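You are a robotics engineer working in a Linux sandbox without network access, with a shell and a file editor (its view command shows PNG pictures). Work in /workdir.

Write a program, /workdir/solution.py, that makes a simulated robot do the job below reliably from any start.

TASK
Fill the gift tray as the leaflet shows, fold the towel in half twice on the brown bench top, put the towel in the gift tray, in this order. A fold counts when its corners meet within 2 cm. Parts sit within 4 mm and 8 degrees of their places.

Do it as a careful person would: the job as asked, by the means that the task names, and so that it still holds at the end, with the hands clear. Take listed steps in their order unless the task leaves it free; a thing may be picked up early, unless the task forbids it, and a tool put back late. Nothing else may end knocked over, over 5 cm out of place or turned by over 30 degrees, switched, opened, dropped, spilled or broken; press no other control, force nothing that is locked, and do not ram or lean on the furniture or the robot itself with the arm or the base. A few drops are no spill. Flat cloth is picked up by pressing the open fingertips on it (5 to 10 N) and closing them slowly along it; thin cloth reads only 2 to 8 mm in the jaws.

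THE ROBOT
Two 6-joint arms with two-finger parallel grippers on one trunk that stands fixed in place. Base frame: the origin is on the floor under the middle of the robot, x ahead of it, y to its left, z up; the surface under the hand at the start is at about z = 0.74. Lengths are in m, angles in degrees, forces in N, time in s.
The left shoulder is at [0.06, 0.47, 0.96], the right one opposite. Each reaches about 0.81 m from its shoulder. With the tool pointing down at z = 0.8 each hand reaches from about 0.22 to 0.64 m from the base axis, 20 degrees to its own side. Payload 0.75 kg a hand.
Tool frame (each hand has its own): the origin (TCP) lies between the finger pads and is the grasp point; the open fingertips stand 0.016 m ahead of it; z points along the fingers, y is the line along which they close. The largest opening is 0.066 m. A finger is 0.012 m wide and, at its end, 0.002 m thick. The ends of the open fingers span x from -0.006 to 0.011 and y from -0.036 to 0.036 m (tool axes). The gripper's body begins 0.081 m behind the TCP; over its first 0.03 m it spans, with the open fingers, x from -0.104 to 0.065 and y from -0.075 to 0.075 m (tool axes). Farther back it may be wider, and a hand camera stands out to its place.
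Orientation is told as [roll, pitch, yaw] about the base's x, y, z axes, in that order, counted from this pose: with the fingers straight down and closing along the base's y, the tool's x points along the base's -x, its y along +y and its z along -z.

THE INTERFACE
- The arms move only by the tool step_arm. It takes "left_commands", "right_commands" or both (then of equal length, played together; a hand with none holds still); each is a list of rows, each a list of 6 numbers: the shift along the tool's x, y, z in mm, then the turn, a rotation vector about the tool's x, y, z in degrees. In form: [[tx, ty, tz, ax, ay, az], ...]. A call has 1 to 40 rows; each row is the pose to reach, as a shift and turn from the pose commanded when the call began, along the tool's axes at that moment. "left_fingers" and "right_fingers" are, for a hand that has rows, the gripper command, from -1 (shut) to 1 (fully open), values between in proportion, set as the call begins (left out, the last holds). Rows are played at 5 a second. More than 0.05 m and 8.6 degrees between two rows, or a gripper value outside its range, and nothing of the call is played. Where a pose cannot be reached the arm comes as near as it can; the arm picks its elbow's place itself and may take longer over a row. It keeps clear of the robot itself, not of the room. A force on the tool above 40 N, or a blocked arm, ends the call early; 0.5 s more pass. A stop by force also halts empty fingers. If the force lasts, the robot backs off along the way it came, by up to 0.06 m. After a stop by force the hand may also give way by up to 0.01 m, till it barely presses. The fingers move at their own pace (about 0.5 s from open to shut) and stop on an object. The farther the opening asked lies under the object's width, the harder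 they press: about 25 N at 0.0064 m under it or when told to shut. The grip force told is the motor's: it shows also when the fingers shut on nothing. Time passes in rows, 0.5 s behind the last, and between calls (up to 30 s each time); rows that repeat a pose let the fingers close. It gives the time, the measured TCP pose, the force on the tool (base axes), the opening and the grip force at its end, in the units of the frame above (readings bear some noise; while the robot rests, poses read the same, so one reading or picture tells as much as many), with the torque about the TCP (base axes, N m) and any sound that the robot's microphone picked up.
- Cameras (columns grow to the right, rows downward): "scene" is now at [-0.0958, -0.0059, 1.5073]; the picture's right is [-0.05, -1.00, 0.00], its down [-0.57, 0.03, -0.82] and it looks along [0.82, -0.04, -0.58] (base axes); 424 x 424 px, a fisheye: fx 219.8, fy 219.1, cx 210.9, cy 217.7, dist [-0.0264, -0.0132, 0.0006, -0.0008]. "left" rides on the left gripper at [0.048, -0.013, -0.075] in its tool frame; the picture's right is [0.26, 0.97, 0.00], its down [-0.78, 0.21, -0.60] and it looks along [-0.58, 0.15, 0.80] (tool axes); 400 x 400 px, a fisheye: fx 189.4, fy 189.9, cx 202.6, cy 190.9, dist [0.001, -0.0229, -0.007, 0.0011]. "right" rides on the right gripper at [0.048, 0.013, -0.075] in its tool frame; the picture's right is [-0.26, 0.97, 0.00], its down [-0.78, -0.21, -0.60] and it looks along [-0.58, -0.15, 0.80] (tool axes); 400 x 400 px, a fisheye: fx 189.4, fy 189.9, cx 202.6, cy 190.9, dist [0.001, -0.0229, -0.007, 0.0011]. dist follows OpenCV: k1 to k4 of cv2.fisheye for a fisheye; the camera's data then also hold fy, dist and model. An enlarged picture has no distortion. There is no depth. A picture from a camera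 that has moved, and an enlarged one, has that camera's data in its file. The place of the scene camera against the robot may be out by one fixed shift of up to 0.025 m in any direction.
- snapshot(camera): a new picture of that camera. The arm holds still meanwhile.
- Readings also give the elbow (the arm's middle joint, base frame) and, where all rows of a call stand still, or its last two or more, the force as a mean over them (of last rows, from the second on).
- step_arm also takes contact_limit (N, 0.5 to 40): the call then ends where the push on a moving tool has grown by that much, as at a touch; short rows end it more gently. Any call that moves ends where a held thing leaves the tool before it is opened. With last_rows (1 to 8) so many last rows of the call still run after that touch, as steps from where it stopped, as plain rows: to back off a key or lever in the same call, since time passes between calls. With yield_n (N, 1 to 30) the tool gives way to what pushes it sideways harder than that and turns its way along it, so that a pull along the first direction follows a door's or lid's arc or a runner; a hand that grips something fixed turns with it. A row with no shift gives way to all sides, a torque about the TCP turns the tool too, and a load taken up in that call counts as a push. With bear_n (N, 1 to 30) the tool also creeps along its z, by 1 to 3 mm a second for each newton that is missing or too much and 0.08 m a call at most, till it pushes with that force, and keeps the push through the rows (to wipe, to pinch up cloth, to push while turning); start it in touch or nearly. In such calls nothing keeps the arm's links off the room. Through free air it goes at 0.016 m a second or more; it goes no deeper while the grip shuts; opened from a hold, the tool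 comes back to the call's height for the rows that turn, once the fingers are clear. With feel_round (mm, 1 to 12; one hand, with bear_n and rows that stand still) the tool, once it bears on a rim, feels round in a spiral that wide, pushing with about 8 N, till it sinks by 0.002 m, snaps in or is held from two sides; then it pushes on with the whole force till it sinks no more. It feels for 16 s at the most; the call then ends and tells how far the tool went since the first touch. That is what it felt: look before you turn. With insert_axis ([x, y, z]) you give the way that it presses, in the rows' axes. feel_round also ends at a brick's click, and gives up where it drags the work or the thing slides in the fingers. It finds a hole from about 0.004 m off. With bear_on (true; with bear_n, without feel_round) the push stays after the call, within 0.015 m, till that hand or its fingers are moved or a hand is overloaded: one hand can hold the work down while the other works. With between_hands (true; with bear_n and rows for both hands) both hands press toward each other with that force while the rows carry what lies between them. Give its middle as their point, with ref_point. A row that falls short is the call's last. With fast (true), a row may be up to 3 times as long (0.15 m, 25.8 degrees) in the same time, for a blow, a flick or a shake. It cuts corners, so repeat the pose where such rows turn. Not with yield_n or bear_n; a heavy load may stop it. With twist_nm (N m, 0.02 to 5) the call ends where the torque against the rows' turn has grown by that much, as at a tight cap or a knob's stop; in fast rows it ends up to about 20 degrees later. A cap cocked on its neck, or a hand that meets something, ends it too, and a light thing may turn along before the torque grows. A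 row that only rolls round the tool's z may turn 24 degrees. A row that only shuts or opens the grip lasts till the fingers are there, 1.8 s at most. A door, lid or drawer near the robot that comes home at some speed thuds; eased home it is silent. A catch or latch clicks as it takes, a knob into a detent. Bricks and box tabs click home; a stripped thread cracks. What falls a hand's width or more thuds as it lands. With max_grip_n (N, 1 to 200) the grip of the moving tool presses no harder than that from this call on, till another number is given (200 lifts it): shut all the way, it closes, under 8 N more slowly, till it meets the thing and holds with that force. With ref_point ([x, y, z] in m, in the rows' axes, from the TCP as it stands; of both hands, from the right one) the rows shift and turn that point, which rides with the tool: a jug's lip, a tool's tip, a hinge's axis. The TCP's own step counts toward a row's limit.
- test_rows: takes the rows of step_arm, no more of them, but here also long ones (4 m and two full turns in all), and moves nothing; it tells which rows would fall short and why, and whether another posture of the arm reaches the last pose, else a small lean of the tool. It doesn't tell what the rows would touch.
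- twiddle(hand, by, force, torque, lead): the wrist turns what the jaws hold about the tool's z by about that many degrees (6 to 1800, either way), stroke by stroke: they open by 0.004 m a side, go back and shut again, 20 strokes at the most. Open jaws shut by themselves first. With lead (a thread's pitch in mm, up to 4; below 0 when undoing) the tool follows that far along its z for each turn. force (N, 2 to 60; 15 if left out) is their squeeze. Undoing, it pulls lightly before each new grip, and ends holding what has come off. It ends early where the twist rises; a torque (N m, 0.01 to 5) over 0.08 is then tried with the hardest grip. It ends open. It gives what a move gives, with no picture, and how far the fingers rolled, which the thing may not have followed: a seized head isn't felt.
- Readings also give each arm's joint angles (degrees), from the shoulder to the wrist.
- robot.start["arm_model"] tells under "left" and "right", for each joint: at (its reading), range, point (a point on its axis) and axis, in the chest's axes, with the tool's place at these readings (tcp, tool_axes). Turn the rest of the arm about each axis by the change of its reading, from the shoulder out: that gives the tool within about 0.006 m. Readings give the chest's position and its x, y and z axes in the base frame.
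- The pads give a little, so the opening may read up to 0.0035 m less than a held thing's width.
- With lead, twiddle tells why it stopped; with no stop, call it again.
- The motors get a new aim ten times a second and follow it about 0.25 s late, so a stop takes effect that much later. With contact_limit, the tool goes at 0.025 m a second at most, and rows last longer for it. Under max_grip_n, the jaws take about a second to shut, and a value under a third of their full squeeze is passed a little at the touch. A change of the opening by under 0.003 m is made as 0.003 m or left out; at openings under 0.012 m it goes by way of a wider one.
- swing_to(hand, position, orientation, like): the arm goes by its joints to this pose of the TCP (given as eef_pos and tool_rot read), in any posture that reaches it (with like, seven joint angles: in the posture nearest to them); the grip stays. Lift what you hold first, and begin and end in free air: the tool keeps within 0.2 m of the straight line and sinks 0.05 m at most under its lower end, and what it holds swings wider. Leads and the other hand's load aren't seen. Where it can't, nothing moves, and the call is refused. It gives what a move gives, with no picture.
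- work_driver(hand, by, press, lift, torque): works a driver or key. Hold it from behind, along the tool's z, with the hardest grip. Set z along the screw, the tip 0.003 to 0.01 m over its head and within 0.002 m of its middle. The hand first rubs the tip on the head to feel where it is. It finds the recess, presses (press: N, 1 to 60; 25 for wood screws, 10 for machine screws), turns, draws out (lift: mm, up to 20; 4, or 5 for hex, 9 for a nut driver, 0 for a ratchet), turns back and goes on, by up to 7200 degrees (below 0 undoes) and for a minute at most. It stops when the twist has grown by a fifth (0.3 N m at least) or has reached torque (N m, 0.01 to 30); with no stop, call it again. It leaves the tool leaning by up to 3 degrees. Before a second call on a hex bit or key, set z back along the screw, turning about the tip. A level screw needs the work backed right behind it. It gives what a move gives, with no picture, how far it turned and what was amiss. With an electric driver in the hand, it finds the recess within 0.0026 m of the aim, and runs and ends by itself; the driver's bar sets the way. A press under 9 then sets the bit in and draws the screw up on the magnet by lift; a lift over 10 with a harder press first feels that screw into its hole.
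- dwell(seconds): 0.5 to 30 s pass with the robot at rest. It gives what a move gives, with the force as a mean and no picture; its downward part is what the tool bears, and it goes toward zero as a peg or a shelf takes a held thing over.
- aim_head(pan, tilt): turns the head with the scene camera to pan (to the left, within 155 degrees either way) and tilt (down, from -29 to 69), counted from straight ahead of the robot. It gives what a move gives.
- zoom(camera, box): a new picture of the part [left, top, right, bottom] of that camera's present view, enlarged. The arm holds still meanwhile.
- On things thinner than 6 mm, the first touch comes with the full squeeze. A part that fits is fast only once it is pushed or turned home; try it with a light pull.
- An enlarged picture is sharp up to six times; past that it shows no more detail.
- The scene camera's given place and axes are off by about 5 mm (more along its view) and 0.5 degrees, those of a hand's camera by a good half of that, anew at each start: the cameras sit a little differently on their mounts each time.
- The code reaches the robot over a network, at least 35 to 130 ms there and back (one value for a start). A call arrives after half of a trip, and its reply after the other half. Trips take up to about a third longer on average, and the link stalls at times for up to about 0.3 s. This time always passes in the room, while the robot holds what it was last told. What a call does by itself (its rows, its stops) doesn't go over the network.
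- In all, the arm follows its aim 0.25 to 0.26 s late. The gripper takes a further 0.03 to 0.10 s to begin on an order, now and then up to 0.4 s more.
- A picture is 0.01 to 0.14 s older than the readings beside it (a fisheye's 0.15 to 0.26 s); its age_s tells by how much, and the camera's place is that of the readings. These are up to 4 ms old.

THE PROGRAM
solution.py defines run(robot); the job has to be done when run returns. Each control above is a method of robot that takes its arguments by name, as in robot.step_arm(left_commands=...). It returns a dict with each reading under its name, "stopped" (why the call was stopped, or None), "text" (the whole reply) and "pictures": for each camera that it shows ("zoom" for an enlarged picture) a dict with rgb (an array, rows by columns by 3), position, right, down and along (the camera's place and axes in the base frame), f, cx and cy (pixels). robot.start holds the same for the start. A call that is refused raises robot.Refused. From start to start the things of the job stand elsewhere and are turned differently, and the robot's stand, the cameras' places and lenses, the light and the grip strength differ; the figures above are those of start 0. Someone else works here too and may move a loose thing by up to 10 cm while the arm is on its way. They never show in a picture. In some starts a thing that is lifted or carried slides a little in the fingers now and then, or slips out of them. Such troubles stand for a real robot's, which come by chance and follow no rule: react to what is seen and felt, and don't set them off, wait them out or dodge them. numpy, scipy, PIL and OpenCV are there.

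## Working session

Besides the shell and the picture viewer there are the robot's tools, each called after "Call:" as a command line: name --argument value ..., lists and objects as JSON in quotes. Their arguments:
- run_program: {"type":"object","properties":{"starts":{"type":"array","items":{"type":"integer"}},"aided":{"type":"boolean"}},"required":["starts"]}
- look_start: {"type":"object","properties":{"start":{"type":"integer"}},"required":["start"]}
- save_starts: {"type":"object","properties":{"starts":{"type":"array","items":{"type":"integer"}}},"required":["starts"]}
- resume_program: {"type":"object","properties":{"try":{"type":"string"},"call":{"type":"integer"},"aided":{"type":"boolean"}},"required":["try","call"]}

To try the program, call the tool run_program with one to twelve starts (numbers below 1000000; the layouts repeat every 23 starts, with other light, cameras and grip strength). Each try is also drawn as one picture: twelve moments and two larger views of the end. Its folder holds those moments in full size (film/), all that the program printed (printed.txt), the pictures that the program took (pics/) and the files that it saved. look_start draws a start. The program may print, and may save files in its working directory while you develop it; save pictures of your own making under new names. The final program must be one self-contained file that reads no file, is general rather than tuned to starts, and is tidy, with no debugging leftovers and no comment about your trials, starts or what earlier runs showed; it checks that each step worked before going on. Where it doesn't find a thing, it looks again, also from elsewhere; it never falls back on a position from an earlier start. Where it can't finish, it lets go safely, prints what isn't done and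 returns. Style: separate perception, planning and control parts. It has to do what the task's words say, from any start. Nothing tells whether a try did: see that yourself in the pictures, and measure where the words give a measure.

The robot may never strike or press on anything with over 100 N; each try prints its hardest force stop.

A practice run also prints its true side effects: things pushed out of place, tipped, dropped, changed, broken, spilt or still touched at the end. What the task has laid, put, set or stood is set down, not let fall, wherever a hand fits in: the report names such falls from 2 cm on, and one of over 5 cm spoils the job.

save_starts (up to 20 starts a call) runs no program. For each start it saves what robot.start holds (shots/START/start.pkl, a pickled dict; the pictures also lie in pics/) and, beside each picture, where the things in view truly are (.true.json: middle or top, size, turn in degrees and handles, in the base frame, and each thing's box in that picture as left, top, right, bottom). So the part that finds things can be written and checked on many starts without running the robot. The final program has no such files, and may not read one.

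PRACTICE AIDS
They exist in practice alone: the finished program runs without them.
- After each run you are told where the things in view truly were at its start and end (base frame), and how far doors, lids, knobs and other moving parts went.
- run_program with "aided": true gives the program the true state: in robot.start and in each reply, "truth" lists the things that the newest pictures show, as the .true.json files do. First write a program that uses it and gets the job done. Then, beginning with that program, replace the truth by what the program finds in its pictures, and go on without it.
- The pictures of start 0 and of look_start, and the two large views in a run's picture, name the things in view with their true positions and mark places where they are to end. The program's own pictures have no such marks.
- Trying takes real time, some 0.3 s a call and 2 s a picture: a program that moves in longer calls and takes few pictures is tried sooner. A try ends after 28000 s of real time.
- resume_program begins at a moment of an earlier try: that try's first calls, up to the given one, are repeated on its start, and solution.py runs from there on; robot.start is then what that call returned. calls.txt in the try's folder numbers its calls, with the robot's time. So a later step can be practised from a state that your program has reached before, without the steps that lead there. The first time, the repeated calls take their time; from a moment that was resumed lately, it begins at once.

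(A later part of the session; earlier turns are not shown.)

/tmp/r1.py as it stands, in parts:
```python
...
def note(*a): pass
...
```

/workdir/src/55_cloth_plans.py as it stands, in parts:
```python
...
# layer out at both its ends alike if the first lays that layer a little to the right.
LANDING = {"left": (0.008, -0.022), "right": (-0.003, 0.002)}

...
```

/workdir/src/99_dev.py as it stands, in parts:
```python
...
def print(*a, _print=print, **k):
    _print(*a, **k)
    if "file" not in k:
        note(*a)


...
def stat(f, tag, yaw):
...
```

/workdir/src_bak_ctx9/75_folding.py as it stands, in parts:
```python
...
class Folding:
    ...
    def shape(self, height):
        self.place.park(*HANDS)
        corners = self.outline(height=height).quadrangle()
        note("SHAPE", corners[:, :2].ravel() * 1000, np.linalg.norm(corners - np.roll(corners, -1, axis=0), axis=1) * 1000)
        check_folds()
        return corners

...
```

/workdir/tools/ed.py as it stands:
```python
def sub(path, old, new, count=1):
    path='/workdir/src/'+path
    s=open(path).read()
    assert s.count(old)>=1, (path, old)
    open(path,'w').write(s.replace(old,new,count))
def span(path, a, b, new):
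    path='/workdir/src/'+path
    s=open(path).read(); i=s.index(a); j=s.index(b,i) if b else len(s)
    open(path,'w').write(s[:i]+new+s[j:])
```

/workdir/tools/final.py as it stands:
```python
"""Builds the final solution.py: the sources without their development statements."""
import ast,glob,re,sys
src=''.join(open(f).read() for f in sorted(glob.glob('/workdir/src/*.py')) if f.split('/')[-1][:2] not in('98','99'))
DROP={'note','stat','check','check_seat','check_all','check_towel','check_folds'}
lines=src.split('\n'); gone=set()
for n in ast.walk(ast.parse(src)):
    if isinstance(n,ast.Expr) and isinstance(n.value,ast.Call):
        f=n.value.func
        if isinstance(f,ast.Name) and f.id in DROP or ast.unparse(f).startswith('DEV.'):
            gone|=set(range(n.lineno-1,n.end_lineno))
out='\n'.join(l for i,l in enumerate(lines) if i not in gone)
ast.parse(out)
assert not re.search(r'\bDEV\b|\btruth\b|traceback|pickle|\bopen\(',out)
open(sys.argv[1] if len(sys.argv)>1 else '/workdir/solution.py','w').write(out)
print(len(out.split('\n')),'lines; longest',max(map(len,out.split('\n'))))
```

```bash
cd /workdir && cat > /tmp/m1.py <<'EOF'
import re,glob,sys,numpy as np,itertools
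np.set_printoptions(precision=1,suppress=True,linewidth=200)
def load(keys):
    rows=[]
    for d in sorted(sum((glob.glob('/workdir/runs/%s_*'%k) for k in keys),[])):
        L=open(d+'/notes.txt').read(); S={}
        for m in re.finditer(r'STAT (\w+) (\S+) c2 \[(.*?)\] c1 \[(.*?)\] c3 \[(.*?)\] c4 \[(.*?)\] tips',L):
            S.setdefault(m[1],np.array([eval(m[k])[:2] for k in (4,5,6)],float))
        if all(k in S for k in('square','free','packet','end')) and np.abs(S['end']).max()<60: rows.append([S[k] for k in('square','free','packet','end')])
    return np.array(rows)
def gap(P):
    P=np.concatenate([P,np.zeros(P.shape[:-2]+(1,2))],-2); return np.linalg.norm(P[...,:,None,:]-P[...,None,:,:],axis=-1).max((-1,-2))
for keys in (['099'],['100'],['101'],['105'],['101','105']):
    A=load(keys); print(keys,len(A))
    for i,n in enumerate(('square','free','packet','end')): print('  ',n,'c1,c3,c4 mean',A[:,i].mean(0).ravel(),'sd',A[:,i].std(0).ravel())
A=load(['100','101','105']); P=A[:,2].reshape(len(A),-1); B=load(['101','105'])[:,2].reshape(-1,6)
rng=np.random.default_rng(0); X=rng.multivariate_normal(B.mean(0),np.cov(P.T),40000).reshape(-1,3,2)
print('now',(gap(X)>20).mean())
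best=[]
for a,b,x,y,s in itertools.product((-4,-2,0,2),(-2,0,2),(-2,0,2),(-2,0,2),(-2,0,2)):
    Y=X[:8000]+np.array([[x,y-s/2],[a,-s],[x+b,y+s/2]]); best.append(((gap(Y)>20).mean(),a,b,x,y,s))
for r in sorted(best)[:8]: print(r)
EOF
python3 /tmp/m1.py
```

```text
['099'] 12
   square c1,c3,c4 mean [  0.3 255.9   0.6  -6.7   1.1 241.8] sd [3.9 1.4 3.2 2.3 5.3 4.8]
   free c1,c3,c4 mean [ 8.7  5.8  0.5 -8.  -3.2 -3.8] sd [5.6 5.2 2.3 2.7 4.1 2.8]
   packet c1,c3,c4 mean [-2.8  9.2 -0.1 -7.9 -2.  -4. ] sd [5.6 6.  2.1 2.8 3.7 3. ]
   end c1,c3,c4 mean [-4.7  1.2 -0.7 -7.  -4.1 -7.2] sd [7.6 4.1 6.4 2.  5.7 2.2]
['100'] 9
   square c1,c3,c4 mean [ -0.3 255.7   3.2  -7.8   1.7 238.7] sd [2.9 1.2 5.2 3.8 5.5 4.2]
   free c1,c3,c4 mean [ 8.6  0.   2.9 -9.4  1.2 -5.8] sd [2.5 5.3 4.4 3.7 8.  6. ]
   packet c1,c3,c4 mean [-2.1  4.   2.1 -9.6  1.3 -6.1] sd [3.6 4.8 4.8 3.8 8.8 5.2]
   end c1,c3,c4 mean [-0.4 -1.   1.7 -9.2  2.3 -8.1] sd [5.1 3.7 6.  2.3 9.8 2.4]
['101'] 11
   square c1,c3,c4 mean [  1.8 255.8   0.6  -6.5   1.5 242.6] sd [3.2 1.1 1.9 1.8 3.4 2.9]
   free c1,c3,c4 mean [  8.6   1.    0.6  -8.5  -0.5 -11.8] sd [4.6 3.4 2.  1.7 4.3 6. ]
   packet c1,c3,c4 mean [  0.4   1.7   0.3  -8.6   0.  -12.1] sd [5.1 4.2 1.9 2.  4.  6. ]
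   end c1,c3,c4 mean [-2.1 -1.7 -3.7 -8.5 -2.8 -9.4] sd [4.2 6.3 3.5 3.7 3.2 3.3]
['105'] 12
   square c1,c3,c4 mean [  1.8 255.8   3.2  -7.4   2.4 240.4] sd [4.2 1.1 5.3 2.1 5.7 3.8]
   free c1,c3,c4 mean [ 8.7  2.2  3.6 -7.8 -1.4 -4.3] sd [4.3 5.  4.6 2.8 4.  5. ]
   packet c1,c3,c4 mean [-0.8  3.7  3.  -8.6 -0.8 -4.8] sd [4.5 5.3 4.3 2.8 3.7 4. ]
   end c1,c3,c4 mean [  0.1  -3.8   3.4 -10.4   0.3  -9.6] sd [5.3 6.8 5.5 3.  6.3 4.3]
['101', '105'] 23
   square c1,c3,c4 mean [  1.8 255.8   2.   -7.    2.  241.5] sd [3.7 1.1 4.3 2.  4.8 3.5]
   free c1,c3,c4 mean [ 8.7  1.6  2.2 -8.1 -1.  -7.9] sd [4.5 4.4 3.9 2.4 4.2 6.6]
   packet c1,c3,c4 mean [-0.3  2.7  1.7 -8.6 -0.4 -8.3] sd [4.8 4.9 3.6 2.4 3.9 6.2]
   end c1,c3,c4 mean [-1.  -2.8  0.  -9.5 -1.2 -9.5] sd [4.9 6.6 5.9 3.5 5.3 3.9]
now 0.190425
(np.float64(0.139625), -2, -2, 2, -2, 2)
(np.float64(0.141), -4, -2, 2, -2, 2)
(np.float64(0.1415), -4, -2, 0, -2, 2)
(np.float64(0.143375), -4, 0, 0, -2, 2)
(np.float64(0.148125), -2, 0, 2, -2, 2)
(np.float64(0.148875), -2, 0, 0, -2, 2)
(np.float64(0.149), 0, -2, 2, -2, 2)
(np.float64(0.150125), -2, -2, 0, -2, 2)
```

```bash
cd /workdir && python3 - <<'EOF'
exec(open('tools/ed.py').read())
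sub('55_cloth_plans.py','LANDING = {"left": (0.008, -0.022), "right": (-0.003, 0.002)}','LANDING = {"left": (0.0065, -0.022), "right": (-0.005, 0.002)}')
EOF
python3 tools/final.py && python3 tools/lint.py; python3 -c "import solution"; grep -c "note(\|DEV\|stat(\|truth" solution.py; cp solution.py final_ctx16c.py; rm -rf src_bak_ctx16c; cp -r src src_bak_ctx16c
```

```text
3106 lines; longest 110
unused globals ['Chain', 'run']
unused methods []
unread attributes set()
unread class constants set()
0
```

Call:
run_program --starts '[175,176,177,178,179,180,181,182,183,184,185,186]'

```text
start 175: the program ran to its end; ended at 729 s after 351 calls; force stops 0; side effects: none; picture: runs/106_start175/film.png
truly, at the start (base frame, m): gift tray middle [0.463, -0.398, 0.76], turned 24.0 degrees; hair mask jar middle [0.307, 0.005, 0.765], turned 178.0 degrees; shampoo bar box middle [0.531, -0.09, 0.775], turned 143.0 degrees; hair oil bottle middle [0.371, -0.071, 0.785], turned 84.0 degrees; hair tie box middle [0.295, -0.141, 0.78], turned 119.0 degrees; hair mist bottle middle [0.603, -0.102, 0.789], turned -75.0 degrees; conditioner bottle middle [0.412, -0.147, 0.799], turned -168.0 degrees; towel middle [0.396, 0.221, 0.757], its own corners [[0.3, 0.32, 0.765], [0.404, 0.242, 0.743], [0.547, 0.107, 0.743], [0.299, 0.088, 0.743]], 36% lying open; brown bench top top [0.605, -0.03, 0.74], turned -90.0 degrees; gift tray top [0.493, -0.384, 0.744], turned 24.0 degrees; gift set leaflet middle [0.804, -0.4, 0.873], turned -89.0 degrees
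truly, at the end (base frame, m): gift tray middle [0.462, -0.398, 0.76], turned 24.0 degrees; hair mask jar middle [0.432, -0.545, 0.769], turned -173.0 degrees; shampoo bar box middle [0.408, -0.493, 0.779], turned 25.0 degrees; hair oil bottle middle [0.389, -0.45, 0.789], turned -42.0 degrees; hair tie box middle [0.37, -0.407, 0.784], turned 24.0 degrees; hair mist bottle middle [0.351, -0.366, 0.793], turned -141.0 degrees; conditioner bottle middle [0.329, -0.319, 0.803], turned -125.0 degrees; towel middle [0.499, -0.389, 0.757], its own corners [[0.603, -0.443, 0.775], [0.611, -0.458, 0.747], [0.615, -0.449, 0.747], [0.612, -0.454, 0.764]], 27% lying open; brown bench top top [0.605, -0.03, 0.74], turned -90.0 degrees; gift tray top [0.492, -0.384, 0.744], turned 24.0 degrees
The gift tray is filled, with the folded towel in it.

start 176: the program ran to its end; ended at 642 s after 324 calls; force stops 0; side effects: none; picture: runs/106_start176/film.png
truly, at the start (base frame, m): gift tray middle [0.436, -0.301, 0.76], turned -88.0 degrees; hair mask jar middle [0.316, -0.009, 0.765], turned -15.0 degrees; shampoo bar box middle [0.448, 0.063, 0.775], turned 68.0 degrees; hair oil bottle middle [0.275, 0.089, 0.785], turned 10.0 degrees; hair tie box middle [0.338, -0.131, 0.78], turned 54.0 degrees; hair mist bottle middle [0.47, -0.079, 0.789], turned -114.0 degrees; conditioner bottle middle [0.549, -0.01, 0.799], turned 73.0 degrees; towel middle [0.413, 0.318, 0.758], its own corners [[0.296, 0.406, 0.743], [0.415, 0.339, 0.743], [0.577, 0.243, 0.743], [0.338, 0.171, 0.743]], 35% lying open; brown bench top top [0.555, 0.07, 0.74], turned -90.0 degrees; gift tray top [0.437, -0.334, 0.744], turned -88.0 degrees
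truly, at the end (base frame, m): gift tray middle [0.435, -0.302, 0.76], turned -88.0 degrees; hair mask jar middle [0.308, -0.219, 0.769], turned -12.0 degrees; shampoo bar box middle [0.365, -0.217, 0.779], turned 92.0 degrees; hair oil bottle middle [0.414, -0.214, 0.789], turned -62.0 degrees; hair tie box middle [0.461, -0.213, 0.784], turned 92.0 degrees; hair mist bottle middle [0.506, -0.211, 0.793], turned -137.0 degrees; conditioner bottle middle [0.557, -0.209, 0.803], turned 30.0 degrees; towel middle [0.436, 0.132, 0.747], its own corners [[0.317, 0.071, 0.743], [0.493, -0.027, 0.743], [0.501, -0.031, 0.745], [0.297, 0.064, 0.768]], 49% lying open; brown bench top top [0.555, 0.07, 0.74], turned -90.0 degrees; gift tray top [0.436, -0.335, 0.744], turned -88.0 degrees; sun fluid box middle [0.485, -0.77, 0.789], turned -75.0 degrees; wide lock lid middle [0.4, -0.845, 0.757], turned -99.0 degrees; tall security case middle [0.505, -0.86, 0.783], turned -78.0 degrees
Setback: a layer of the towel slipped from the fingers.
Setback: the towel does not lie neatly folded.
Setback: the towel does not lie neatly folded.
Setback: the towel does not lie neatly folded.
Setback: the towel does not lie neatly folded.
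Setback: the towel does not lie neatly folded.
Setback: the towel does not lie neatly folded.
Setback: the towel does not lie neatly folded.
Setback: the towel does not lie neatly folded.
Giving up: the towel does not lie neatly folded.
Not done: fold the towel in half again; put the towel in the gift tray.

start 177: the program ran to its end; ended at 754 s after 374 calls; force stops 0; side effects: none; picture: runs/106_start177/film.png
truly, at the start (base frame, m): gift tray middle [0.48, -0.325, 0.76], turned -73.0 degrees; hair mask jar middle [0.41, 0.019, 0.765], turned -107.0 degrees; shampoo bar box middle [0.578, -0.01, 0.775], turned -3.0 degrees; hair oil bottle middle [0.384, -0.063, 0.785], turned 105.0 degrees; hair tie box middle [0.329, -0.043, 0.78], turned 116.0 degrees; hair mist bottle middle [0.617, -0.078, 0.789], turned -120.0 degrees; conditioner bottle middle [0.457, -0.075, 0.799], turned 110.0 degrees; towel middle [0.479, 0.275, 0.758], its own corners [[0.35, 0.345, 0.743], [0.478, 0.296, 0.743], [0.623, 0.212, 0.743], [0.414, 0.121, 0.743]], 36% lying open; brown bench top top [0.605, 0.02, 0.74], turned -90.0 degrees; gift tray top [0.49, -0.356, 0.744], turned -73.0 degrees
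truly, at the end (base frame, m): gift tray middle [0.478, -0.325, 0.76], turned -73.0 degrees; hair mask jar middle [0.336, -0.277, 0.769], turned -165.0 degrees; shampoo bar box middle [0.39, -0.26, 0.779], turned 107.0 degrees; hair oil bottle middle [0.436, -0.246, 0.789], turned 106.0 degrees; hair tie box middle [0.481, -0.233, 0.784], turned 106.0 degrees; hair mist bottle middle [0.525, -0.218, 0.793], turned -149.0 degrees; conditioner bottle middle [0.575, -0.204, 0.803], turned 97.0 degrees; towel middle [0.483, -0.357, 0.757], its own corners [[0.393, -0.452, 0.766], [0.446, -0.459, 0.747], [0.39, -0.456, 0.747], [0.393, -0.464, 0.755]], 26% lying open; brown bench top top [0.605, 0.02, 0.74], turned -90.0 degrees; gift tray top [0.488, -0.357, 0.744], turned -73.0 degrees; sun fluid box middle [0.535, -0.82, 0.789], turned -75.0 degrees; wide lock lid middle [0.45, -0.895, 0.757], turned -99.0 degrees
The gift tray is filled, with the folded towel in it.

start 178: the program ran to its end; ended at 814 s after 408 calls; force stops 0; side effects: none; picture: runs/106_start178/film.png
truly, at the start (base frame, m): gift tray middle [0.537, -0.426, 0.76], turned 8.0 degrees; hair mask jar middle [0.331, -0.157, 0.765], turned 19.0 degrees; shampoo bar box middle [0.65, -0.114, 0.775], turned -159.0 degrees; hair oil bottle middle [0.49, -0.214, 0.785], turned 179.0 degrees; hair tie box middle [0.567, -0.045, 0.78], turned 169.0 degrees; hair mist bottle middle [0.571, -0.163, 0.789], turned -83.0 degrees; conditioner bottle middle [0.399, -0.006, 0.799], turned 101.0 degrees; towel middle [0.416, 0.235, 0.758], its own corners [[0.294, 0.315, 0.743], [0.417, 0.257, 0.743], [0.559, 0.156, 0.743], [0.341, 0.086, 0.743]], 36% lying open; brown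 bench top top [0.605, -0.03, 0.74], turned -90.0 degrees; gift tray top [0.569, -0.421, 0.744], turned 8.0 degrees
truly, at the end (base frame, m): gift tray middle [0.535, -0.425, 0.76], turned 7.0 degrees; hair mask jar middle [0.464, -0.558, 0.769], turned -64.0 degrees; shampoo bar box middle [0.457, -0.502, 0.779], turned -172.0 degrees; hair oil bottle middle [0.45, -0.454, 0.789], turned 82.0 degrees; hair tie box middle [0.444, -0.407, 0.784], turned 7.0 degrees; hair mist bottle middle [0.437, -0.362, 0.793], turned 149.0 degrees; conditioner bottle middle [0.432, -0.311, 0.803], turned 123.0 degrees; towel middle [0.573, -0.429, 0.756], its own corners [[0.66, -0.518, 0.778], [0.656, -0.525, 0.747], [0.666, -0.522, 0.747], [0.666, -0.513, 0.764]], 28% lying open; brown bench top top [0.605, -0.03, 0.74], turned -90.0 degrees; gift tray top [0.567, -0.421, 0.744], turned 7.0 degrees; sun fluid box middle [0.535, -0.87, 0.789], turned -75.0 degrees
The gift tray is filled, with the folded towel in it.

start 179: the program ran to its end; ended at 806 s after 366 calls; force stops 0; side effects: none; picture: runs/106_start179/film.png
truly, at the start (base frame, m): gift tray middle [0.448, -0.332, 0.76], turned -85.0 degrees; hair mask jar middle [0.327, -0.105, 0.765], turned -113.0 degrees; shampoo bar box middle [0.289, 0.036, 0.775], turned 145.0 degrees; hair oil bottle middle [0.444, 0.035, 0.785], turned -71.0 degrees; hair tie box middle [0.556, -0.084, 0.78], turned -37.0 degrees; hair mist bottle middle [0.548, -0.144, 0.789], turned -118.0 degrees; conditioner bottle middle [0.441, -0.051, 0.799], turned -67.0 degrees; towel middle [0.363, 0.272, 0.758], its own corners [[0.255, 0.351, 0.766], [0.36, 0.293, 0.743], [0.505, 0.228, 0.743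], [0.316, 0.116, 0.743]], 33% lying open; brown bench top top [0.605, 0.02, 0.74], turned -90.0 degrees; gift tray top [0.451, -0.365, 0.744], turned -85.0 degrees; gift set leaflet middle [0.773, -0.285, 0.873], turned -78.0 degrees
truly, at the end (base frame, m): gift tray middle [0.446, -0.332, 0.76], turned -85.0 degrees; hair mask jar middle [0.315, -0.256, 0.769], turned -108.0 degrees; shampoo bar box middle [0.372, -0.252, 0.779], turned 95.0 degrees; hair oil bottle middle [0.419, -0.246, 0.789], turned -65.0 degrees; hair tie box middle [0.467, -0.241, 0.784], turned -85.0 degrees; hair mist bottle middle [0.513, -0.237, 0.793], turned -128.0 degrees; conditioner bottle middle [0.564, -0.231, 0.803], turned -92.0 degrees; towel middle [0.466, -0.358, 0.755], its own corners [[0.564, -0.278, 0.768], [0.568, -0.279, 0.747], [0.566, -0.268, 0.748], [0.56, -0.268, 0.759]], 28% lying open; brown bench top top [0.605, 0.02, 0.74], turned -90.0 degrees; gift tray top [0.449, -0.365, 0.744], turned -85.0 degrees; sun fluid box middle [0.535, -0.82, 0.789], turned -75.0 degrees; wide lock lid middle [0.45, -0.895, 0.757], turned -99.0 degrees
The gift tray is filled, with the folded towel in it.

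start 180: the program ran to its end; ended at 810 s after 391 calls; force stops 0; side effects: none; picture: runs/106_start180/film.png
truly, at the start (base frame, m): gift tray middle [0.466, -0.284, 0.76], turned -93.0 degrees; hair mask jar middle [0.323, -0.001, 0.765], turned 148.0 degrees; shampoo bar box middle [0.468, -0.092, 0.775], turned -84.0 degrees; hair oil bottle middle [0.63, 0.061, 0.785], turned -84.0 degrees; hair tie box middle [0.425, 0.056, 0.78], turned -134.0 degrees; hair mist bottle middle [0.565, 0.026, 0.789], turned -89.0 degrees; conditioner bottle middle [0.511, 0.001, 0.799], turned 85.0 degrees; towel middle [0.506, 0.348, 0.759], its own corners [[0.417, 0.432, 0.775], [0.507, 0.366, 0.743], [0.669, 0.255, 0.743], [0.422, 0.202, 0.743]], 35% lying open; brown bench top top [0.655, 0.07, 0.74], turned -90.0 degrees; gift tray top [0.464, -0.317, 0.744], turned -93.0 degrees
truly, at the end (base frame, m): gift tray middle [0.468, -0.283, 0.76], turned -93.0 degrees; hair mask jar middle [0.352, -0.188, 0.769], turned 115.0 degrees; shampoo bar box middle [0.408, -0.191, 0.779], turned -94.0 degrees; hair oil bottle middle [0.456, -0.193, 0.789], turned -163.0 degrees; hair tie box middle [0.503, -0.197, 0.784], turned -94.0 degrees; hair mist bottle middle [0.548, -0.2, 0.793], turned -48.0 degrees; conditioner bottle middle [0.6, -0.202, 0.803], turned 52.0 degrees; towel middle [0.478, -0.312, 0.756], its own corners [[0.587, -0.25, 0.773], [0.584, -0.247, 0.747], [0.576, -0.237, 0.756], [0.583, -0.238, 0.767]], 27% lying open; brown bench top top [0.655, 0.07, 0.74], turned -90.0 degrees; gift tray top [0.466, -0.316, 0.744], turned -93.0 degrees; wide lock lid middle [0.5, -0.845, 0.757], turned -99.0 degrees; sun fluid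 box middle [0.585, -0.77, 0.789], turned -75.0 degrees
The gift tray is filled, with the folded towel in it.

start 181: the program ran to its end; ended at 882 s after 426 calls; force stops 0; side effects: none; picture: runs/106_start181/film.png
truly, at the start (base frame, m): gift tray middle [0.485, -0.315, 0.76], turned 26.0 degrees; hair mask jar middle [0.472, 0.07, 0.765], turned 142.0 degrees; shampoo bar box middle [0.437, -0.03, 0.775], turned 24.0 degrees; hair oil bottle middle [0.506, 0.001, 0.785], turned 87.0 degrees; hair tie box middle [0.548, 0.073, 0.78], turned 179.0 degrees; hair mist bottle middle [0.575, -0.073, 0.789], turned -70.0 degrees; conditioner bottle middle [0.342, -0.053, 0.799], turned -50.0 degrees; towel middle [0.514, 0.318, 0.758], its own corners [[0.397, 0.395, 0.743], [0.52, 0.338, 0.743], [0.685, 0.253, 0.743], [0.453, 0.162, 0.743]], 37% lying open; brown bench top top [0.655, 0.07, 0.74], turned -90.0 degrees; gift tray top [0.514, -0.3, 0.744], turned 26.0 degrees
truly, at the end (base frame, m): gift tray middle [0.485, -0.315, 0.76], turned 26.0 degrees; hair mask jar middle [0.459, -0.462, 0.769], turned 152.0 degrees; shampoo bar box middle [0.434, -0.412, 0.779], turned 26.0 degrees; hair oil bottle middle [0.413, -0.369, 0.789], turned -86.0 degrees; hair tie box middle [0.393, -0.325, 0.784], turned -154.0 degrees; hair mist bottle middle [0.373, -0.285, 0.793], turned -119.0 degrees; conditioner bottle middle [0.351, -0.238, 0.803], turned -24.0 degrees; towel middle [0.521, -0.306, 0.756], its own corners [[0.632, -0.37, 0.771], [0.635, -0.366, 0.747], [0.64, -0.363, 0.753], [0.64, -0.363, 0.763]], 27% lying open; brown bench top top [0.655, 0.07, 0.74], turned -90.0 degrees; gift tray top [0.515, -0.3,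 0.744], turned 26.0 degrees; sun fluid box middle [0.585, -0.77, 0.789], turned -75.0 degrees; wide lock lid middle [0.5, -0.845, 0.757], turned -99.0 degrees
Setback: the hair tie box is not in the hand as it was.
Setback: the hair tie box is not in the hand as it was.
The gift tray is filled, with the folded towel in it.

start 182: the program ran to its end; ended at 910 s after 442 calls; force stops 0; side effects: none; picture: runs/106_start182/film.png
truly, at the start (base frame, m): gift tray middle [0.441, -0.224, 0.76], turned 79.0 degrees; hair mask jar middle [0.492, 0.061, 0.765], turned -29.0 degrees; shampoo bar box middle [0.611, 0.081, 0.775], turned 19.0 degrees; hair oil bottle middle [0.348, -0.002, 0.785], turned 137.0 degrees; hair tie box middle [0.298, 0.061, 0.78], turned 58.0 degrees; hair mist bottle middle [0.596, 0.015, 0.789], turned -58.0 degrees; conditioner bottle middle [0.455, -0.026, 0.799], turned -86.0 degrees; towel middle [0.413, 0.395, 0.757], its own corners [[0.353, 0.523, 0.743], [0.425, 0.412, 0.743], [0.507, 0.255, 0.743], [0.285, 0.289, 0.743]], 36% lying open; brown bench top top [0.605, 0.12, 0.74], turned -90.0 degrees; gift tray top [0.447, -0.192, 0.744], turned 79.0 degrees
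truly, at the end (base frame, m): gift tray middle [0.436, -0.234, 0.76], turned 81.0 degrees; hair mask jar middle [0.544, -0.339, 0.769], turned 52.0 degrees; shampoo bar box middle [0.488, -0.331, 0.779], turned 81.0 degrees; hair oil bottle middle [0.44, -0.323, 0.789], turned 83.0 degrees; hair tie box middle [0.394, -0.315, 0.784], turned 81.0 degrees; hair mist bottle middle [0.349, -0.309, 0.793], turned 173.0 degrees; conditioner bottle middle [0.297, -0.301, 0.803], turned -111.0 degrees; towel middle [0.463, -0.2, 0.756], its own corners [[0.578, -0.136, 0.767], [0.573, -0.15, 0.747], [0.581, -0.137, 0.748], [0.583, -0.137, 0.758]], 27% lying open; brown bench top top [0.605, 0.12, 0.74], turned -90.0 degrees; gift tray top [0.441, -0.201, 0.744], turned 81.0 degrees; sun fluid box middle [0.535, -0.72, 0.789], turned -75.0 degrees; wide lock lid middle [0.45, -0.795, 0.757], turned -99.0 degrees; tall security case middle [0.555, -0.81, 0.783], turned -78.0 degrees
The gift tray is filled, with the folded towel in it.

start 183: the program ran to its end; ended at 879 s after 433 calls; force stops 0; side effects: none; picture: runs/106_start183/film.png
truly, at the start (base frame, m): gift tray middle [0.471, -0.349, 0.76], turned -103.0 degrees; hair mask jar middle [0.31, -0.019, 0.765], turned -104.0 degrees; shampoo bar box middle [0.379, -0.129, 0.775], turned -69.0 degrees; hair oil bottle middle [0.526, 0.0, 0.785], turned 9.0 degrees; hair tie box middle [0.539, -0.081, 0.78], turned 126.0 degrees; hair mist bottle middle [0.478, -0.066, 0.789], turned -104.0 degrees; conditioner bottle middle [0.598, 0.023, 0.799], turned 34.0 degrees; towel middle [0.367, 0.244, 0.758], its own corners [[0.248, 0.324, 0.743], [0.369, 0.264, 0.743], [0.53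, 0.169, 0.743], [0.297, 0.093, 0.743]], 36% lying open; brown bench top top [0.605, 0.02, 0.74], turned -90.0 degrees; gift tray top [0.464, -0.381, 0.744], turned -103.0 degrees
truly, at the end (base frame, m): gift tray middle [0.471, -0.349, 0.76], turned -103.0 degrees; hair mask jar middle [0.371, -0.236, 0.769], turned -120.0 degrees; shampoo bar box middle [0.426, -0.248, 0.779], turned -103.0 degrees; hair oil bottle middle [0.473, -0.258, 0.789], turned -49.0 degrees; hair tie box middle [0.52, -0.27, 0.784], turned -104.0 degrees; hair mist bottle middle [0.564, -0.279, 0.793], turned -150.0 degrees; conditioner bottle middle [0.614, -0.291, 0.803], turned -57.0 degrees; towel middle [0.489, -0.384, 0.756], its own corners [[0.61, -0.334, 0.771], [0.612, -0.338, 0.747], [0.605, -0.326, 0.747], [0.611, -0.328, 0.762]], 27% lying open; brown bench top top [0.605, 0.02, 0.74], turned -90.0 degrees; gift tray top [0.464, -0.381, 0.744], turned -103.0 degrees; sun fluid box middle [0.535, -0.82, 0.789], turned -75.0 degrees; wide lock lid middle [0.45, -0.895, 0.757], turned -99.0 degrees
Setback: the arm stopped in row 5 (right hand): the held thing left the tool; the commanded pose is now the measured one.
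The gift tray is filled, with the folded towel in it.

start 184: the program ran to its end; ended at 862 s after 431 calls; force stops 0; side effects: none; picture: runs/106_start184/film.png
truly, at the start (base frame, m): gift tray middle [0.549, -0.398, 0.76], turned 172.0 degrees; hair mask jar middle [0.303, -0.225, 0.765], turned 142.0 degrees; shampoo bar box middle [0.496, 0.063, 0.775], turned -3.0 degrees; hair oil bottle middle [0.472, -0.166, 0.785], turned 153.0 degrees; hair tie box middle [0.487, -0.058, 0.78], turned -56.0 degrees; hair mist bottle middle [0.552, -0.066, 0.789], turned -114.0 degrees; conditioner bottle middle [0.604, 0.025, 0.799], turned -84.0 degrees; towel middle [0.405, 0.246, 0.758], its own corners [[0.282, 0.316, 0.754], [0.404, 0.266, 0.743], [0.572, 0.178, 0.743], [0.341, 0.087, 0.743]], 37% lying open; brown bench top top [0.605, 0.02, 0.74], turned -90.0 degrees; gift tray top [0.517, -0.393, 0.744], turned 172.0 degrees
truly, at the end (base frame, m): gift tray middle [0.547, -0.397, 0.76], turned 172.0 degrees; hair mask jar middle [0.652, -0.288, 0.769], turned -121.0 degrees; shampoo bar box middle [0.644, -0.344, 0.779], turned 172.0 degrees; hair oil bottle middle [0.637, -0.391, 0.789], turned 135.0 degrees; hair tie box middle [0.631, -0.439, 0.784], turned -9.0 degrees; hair mist bottle middle [0.624, -0.483, 0.793], turned -152.0 degrees; conditioner bottle middle [0.617, -0.534, 0.803], turned -93.0 degrees; towel middle [0.516, -0.387, 0.756], its own corners [[0.578, -0.502, 0.77], [0.573, -0.491, 0.747], [0.584, -0.499, 0.747], [0.576, -0.51, 0.757]], 27% lying open; brown bench top top [0.605, 0.02, 0.74], turned -90.0 degrees; gift tray top [0.514, -0.393, 0.744], turned 172.0 degrees; sun fluid box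 middle [0.535, -0.82, 0.789], turned -75.0 degrees; wide lock lid middle [0.45, -0.895, 0.757], turned -99.0 degrees
Setback: the arm stopped in row 6 (right hand): the held thing left the tool; the commanded pose is now the measured one.
The gift tray is filled, with the folded towel in it.

start 185: the program ran to its end; ended at 975 s after 472 calls; force stops 0; side effects: none; picture: runs/106_start185/film.png
truly, at the start (base frame, m): gift tray middle [0.532, -0.267, 0.76], turned -95.0 degrees; hair mask jar middle [0.364, 0.114, 0.765], turned 147.0 degrees; shampoo bar box middle [0.431, 0.013, 0.775], turned 162.0 degrees; hair oil bottle middle [0.644, 0.155, 0.785], turned 2.0 degrees; hair tie box middle [0.48, 0.089, 0.78], turned -3.0 degrees; hair mist bottle middle [0.636, -0.016, 0.789], turned -88.0 degrees; conditioner bottle middle [0.606, 0.064, 0.799], turned 85.0 degrees; towel middle [0.485, 0.382, 0.758], its own corners [[0.395, 0.468, 0.775], [0.488, 0.401, 0.743], [0.653, 0.297, 0.743], [0.413, 0.232, 0.743]], 36% lying open; brown bench top top [0.655, 0.12, 0.74], turned -90.0 degrees; gift tray top [0.529, -0.3, 0.744], turned -95.0 degrees
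truly, at the end (base frame, m): gift tray middle [0.53, -0.27, 0.76], turned -94.0 degrees; hair mask jar middle [0.416, -0.172, 0.769], turned 23.0 degrees; shampoo bar box middle [0.472, -0.177, 0.779], turned -94.0 degrees; hair oil bottle middle [0.518, -0.181, 0.789], turned -63.0 degrees; hair tie box middle [0.567, -0.184, 0.784], turned -96.0 degrees; hair mist bottle middle [0.613, -0.188, 0.793], turned -179.0 degrees; conditioner bottle middle [0.665, -0.192, 0.803], turned 65.0 degrees; towel middle [0.551, -0.299, 0.755], its own corners [[0.666, -0.244, 0.769], [0.668, -0.237, 0.747], [0.665, -0.228, 0.75], [0.666, -0.228, 0.758]], 27% lying open; brown bench top top [0.655, 0.12, 0.74], turned -90.0 degrees; gift tray top [0.528, -0.303, 0.744], turned -94.0 degrees; wide lock lid middle [0.5, -0.795, 0.757], turned -99.0 degrees; sun fluid box middle [0.585, -0.72, 0.789], turned -75.0 degrees
The gift tray is filled, with the folded towel in it.

start 186: the program ran to its end; ended at 741 s after 362 calls; force stops 0; side effects: none; picture: runs/106_start186/film.png
truly, at the start (base frame, m): gift tray middle [0.449, -0.286, 0.76], turned 91.0 degrees; hair mask jar middle [0.4, -0.053, 0.765], turned 105.0 degrees; shampoo bar box middle [0.33, -0.08, 0.775], turned -94.0 degrees; hair oil bottle middle [0.508, -0.047, 0.785], turned -54.0 degrees; hair tie box middle [0.509, 0.024, 0.78], turned 73.0 degrees; hair mist bottle middle [0.579, -0.033, 0.789], turned -60.0 degrees; conditioner bottle middle [0.283, 0.023, 0.799], turned -172.0 degrees; towel middle [0.404, 0.303, 0.757], its own corners [[0.321, 0.422, 0.743], [0.415, 0.323, 0.743], [0.549, 0.191, 0.743], [0.3, 0.17, 0.743]], 36% lying open; brown bench top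 top [0.605, 0.02, 0.74], turned -90.0 degrees; gift tray top [0.449, -0.253, 0.744], turned 91.0 degrees
truly, at the end (base frame, m): gift tray middle [0.448, -0.286, 0.76], turned 90.0 degrees; hair mask jar middle [0.572, -0.373, 0.769], turned 90.0 degrees; shampoo bar box middle [0.515, -0.374, 0.779], turned -90.0 degrees; hair oil bottle middle [0.468, -0.373, 0.789], turned -99.0 degrees; hair tie box middle [0.42, -0.375, 0.784], turned 90.0 degrees; hair mist bottle middle [0.374, -0.374, 0.793], turned -132.0 degrees; conditioner bottle middle [0.321, -0.376, 0.803], turned 143.0 degrees; towel middle [0.466, -0.252, 0.756], its own corners [[0.572, -0.179, 0.767], [0.568, -0.177, 0.749], [0.56, -0.166, 0.751], [0.563, -0.166, 0.758]], 27% lying open; brown bench top top [0.605, 0.02, 0.74], turned -90.0 degrees; gift tray top [0.448, -0.253, 0.744], turned 90.0 degrees; sun fluid box middle [0.535, -0.82, 0.789], turned -75.0 degrees; wide lock lid middle [0.45, -0.895, 0.757], turned -99.0 degrees
The gift tray is filled, with the folded towel in it.
```

```bash
cd /workdir; ls; cat tools/judge.py; head -c 2500 /tmp/b102.txt
```

```text
build.sh
exp
exp_search.py
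final_ctx16b.py
final_ctx16c.py
notes.txt
pics
runs
shots
solution.py
src
src_bak_ctx10
src_bak_ctx11
src_bak_ctx12
src_bak_ctx13
src_bak_ctx14a
src_bak_ctx15a
src_bak_ctx16a
src_bak_ctx16c
src_bak_ctx7
src_bak_ctx8
src_bak_ctx9
start0
tools
view
import sys, numpy as np, itertools
# rows: start | tray x y deg | jar | shampoo x y deg | oil | tie x y deg | mist | cond | 4 corners
PY = dict(jar=-0.1217, sham=-0.0654, oil=-0.0177, tie=0.0290, mist=0.0748, cond=0.1267)
for line in open(sys.argv[1]):
    if not line.strip(): continue
    f=[list(map(float,p.split())) for p in line.split('|')]
    s=int(f[0][0]); tx,ty,td=f[1]; c,sn=np.cos(np.radians(td)),np.sin(np.radians(td))
    R=np.array([[c,-sn],[sn,c]])
    errs=[];rots=[]
    for (n,y),p in zip(PY.items(),f[2:8]):
        q=R.T@(np.array(p[:2])-[tx,ty]); errs.append(1000*np.hypot(q[0]+0.088,q[1]-y))
        if len(p)>2: rots.append(abs((p[2]-td+90)%180-90))
    C=np.array(f[8]).reshape(4,3)
    g=max(np.linalg.norm(a[:2]-b[:2]) for a,b in itertools.combinations(C,2))*1000
    g3=max(np.linalg.norm(a-b) for a,b in itertools.combinations(C,2))*1000
    adj=[np.linalg.norm(C[i]-C[(i+1)%4])*1000 for i in range(4)]
    q=(C[:,:2]-[tx,ty])@R
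    print(s,'parts mm',np.round(errs,1).max(),'rot',max(rots),'| horiz gap',round(g),'3D',round(g3),'adjacent',np.round(adj).astype(int),'z',np.round((C[:,2]-0.744)*1000).astype(int),'in tray',np.round(q.mean(0)*1000))
151|0.558 -0.27 -116|0.487 -0.136|0.538 -0.162 64|0.58 -0.182|0.623 -0.203 -116|0.664 -0.224|0.711 -0.246|0.697 -0.291 0.778 0.691 -0.289 0.748 0.7 -0.286 0.747 0.697 -0.28 0.75
152|0.463 -0.397 24|0.432 -0.545|0.409 -0.493 24|0.389 -0.449|0.37 -0.407 23|0.351 -0.366|0.33 -0.319|0.61 -0.466 0.775 0.616 -0.459 0.747 0.62 -0.459 0.751 0.62 -0.459 0.758
153|0.435 -0.303 -88|0.309 -0.22|0.365 -0.218 92|0.415 -0.215|0.461 -0.214 92|0.506 -0.211|0.559 -0.209|0.566 -0.252 0.769 0.566 -0.253 0.747 0.566 -0.245 0.747 0.565 -0.245 0.756
154|0.48 -0.325 -73|0.338 -0.277|0.391 -0.26 107|0.436 -0.246|0.483 -0.232 107|0.526 -0.218|0.575 -0.204|0.408 -0.469 0.767 0.404 -0.46 0.746 0.405 -0.471 0.75 0.404 -0.472 0.759
155|0.536 -0.426 8|0.466 -0.558|0.457 -0.502 -172|0.452 -0.456|0.445 -0.408 8|0.438 -0.364|0.43 -0.313|0.667 -0.511 0.772 0.656 -0.523 0.747 0.669 -0.517 0.747 0.667 -0.513 0.754
156|0.448 -0.333 -84|0.318 -0.257|0.373 -0.252 96|0.421 -0.246|0.468 -0.243 94|0.513 -0.238|0.565 -0.233|0.565 -0.274 0.768 0.567 -0.281 0.747 0.564 -0.269 0.747 0.562 -0.269 0.761
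157|0.466 -0.284 -93|0.349 -0.189|0.406 -0.194 -93|0.453 -0.195|0.5 -0.199 -94|0.546 -0.201|0.598 -0.203|0.59 -0.252 0.779 0.593 -0.245 0.747 0.589 -0.239 0.749 0.587 -0.239 0.756
158|0.485 -0.314 26|0.46 -0.462|0.435 -0.411 26|0.414 -0.368|0.393 -0.326 25|0.374 -0.284|0.351 -0.239|0.632 -0.376 0.77 0.64 -0.369 0.747 0.643 -0.369 0.752 0.645 -0.373 0.761
159|0.44 -0.224 79|0.543 -0.334|0.487 -0.322 -101|0.44 -0.314|0.394 -0.306 79|0.349 -0.296|0.299 -0.286|0.58 -0.138 0.771 0.585 -0.151 0.747 0.587 -0.133 0.747 0.586 -0.137 0.756
160|0.472 -0.35 -103|0.371 -0.236|0.426 -0.249 -103|0.473 -0.26|0.52 -0.271 76|0.564 -0.28|0.615 -0.292|0.608 -0.336 0.773 0.608 -0.335 0.747 0.613 -0.329 0.747 0.609 -0.327 0.755
161|0.55 -0.398 172|0.654 -0.288|0.645 -0.345 172|0.64 -0.391|0.634 -0.439 -9|0.628 -0.483|0.62 -0.535|0.586 -0.509 0.769 0.575 -0.506 0.747 0.587 -0.509 0.747 0.586 -0.512 0.759
162|0.533 -0.272 -94|0.418 -0.175|0.474 -0.18 -94|0.521 -0.182|0.569 -0.186 -94|0.614 -0.189|0.665 -0.193|0.664 -0.233 0.768 0.671 -0.244 0.747 0.66 -0.228 0.746 0.665 -0.229 0.755
```

```bash
cd /workdir; ls -d */ ; ls -d runs/* 2>/dev/null | tail -5; ls -d tries/* 2>/dev/null | tail -30
```

```text
exp/
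pics/
runs/
shots/
src/
src_bak_ctx10/
src_bak_ctx11/
src_bak_ctx12/
src_bak_ctx13/
src_bak_ctx14a/
src_bak_ctx15a/
src_bak_ctx16a/
src_bak_ctx16c/
src_bak_ctx7/
src_bak_ctx8/
src_bak_ctx9/
start0/
tools/
view/
runs/106_start182
runs/106_start183
runs/106_start184
runs/106_start185
runs/106_start186
```

```bash
cd /workdir; ls runs | tail -40; ls runs/106_start176 runs/106_start177; cat runs/106_start176/printed.txt; echo ----; cat runs/106_start177/printed.txt; ls runs/106_start177/pics | tail -20; ls runs/106_start177/film
```

```text
101_start148
101_start149
102_start151
102_start152
102_start153
102_start154
102_start155
102_start156
102_start157
102_start158
102_start159
102_start160
102_start161
102_start162
103_start149
104_start149
105_start163
105_start164
105_start165
105_start166
105_start167
105_start168
105_start169
105_start170
105_start171
105_start172
105_start173
105_start174
106_start175
106_start176
106_start177
106_start178
106_start179
106_start180
106_start181
106_start182
106_start183
106_start184
106_start185
106_start186
runs/106_start176:
calls.txt
film
film.png
pics
printed.txt
solution.py

runs/106_start177:
calls.txt
film
film.png
pics
printed.txt
solution.py
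Setback: a layer of the towel slipped from the fingers.
Setback: the towel does not lie neatly folded.
Setback: the towel does not lie neatly folded.
Setback: the towel does not lie neatly folded.
Setback: the towel does not lie neatly folded.
Setback: the towel does not lie neatly folded.
Setback: the towel does not lie neatly folded.
Setback: the towel does not lie neatly folded.
Setback: the towel does not lie neatly folded.
Giving up: the towel does not lie neatly folded.
Not done: fold the towel in half again; put the towel in the gift tray.
----
The gift tray is filled, with the folded towel in it.
357_left.json
357_left.png
367_right.json
367_right.png
369_left.json
369_left.png
383_scene.json
383_scene.png
384_zoom.json
384_zoom.png
385_zoom.json
385_zoom.png
389_right.json
389_right.png
414_right.json
414_right.png
417_scene.json
417_scene.png
418_zoom.json
418_zoom.png
00_0s.png
01_28s.png
02_88s.png
03_120s.png
04_162s.png
05_220s.png
06_322s.png
07_417s.png
08_517s.png
09_569s.png
10_712s.png
11_754s.png
```

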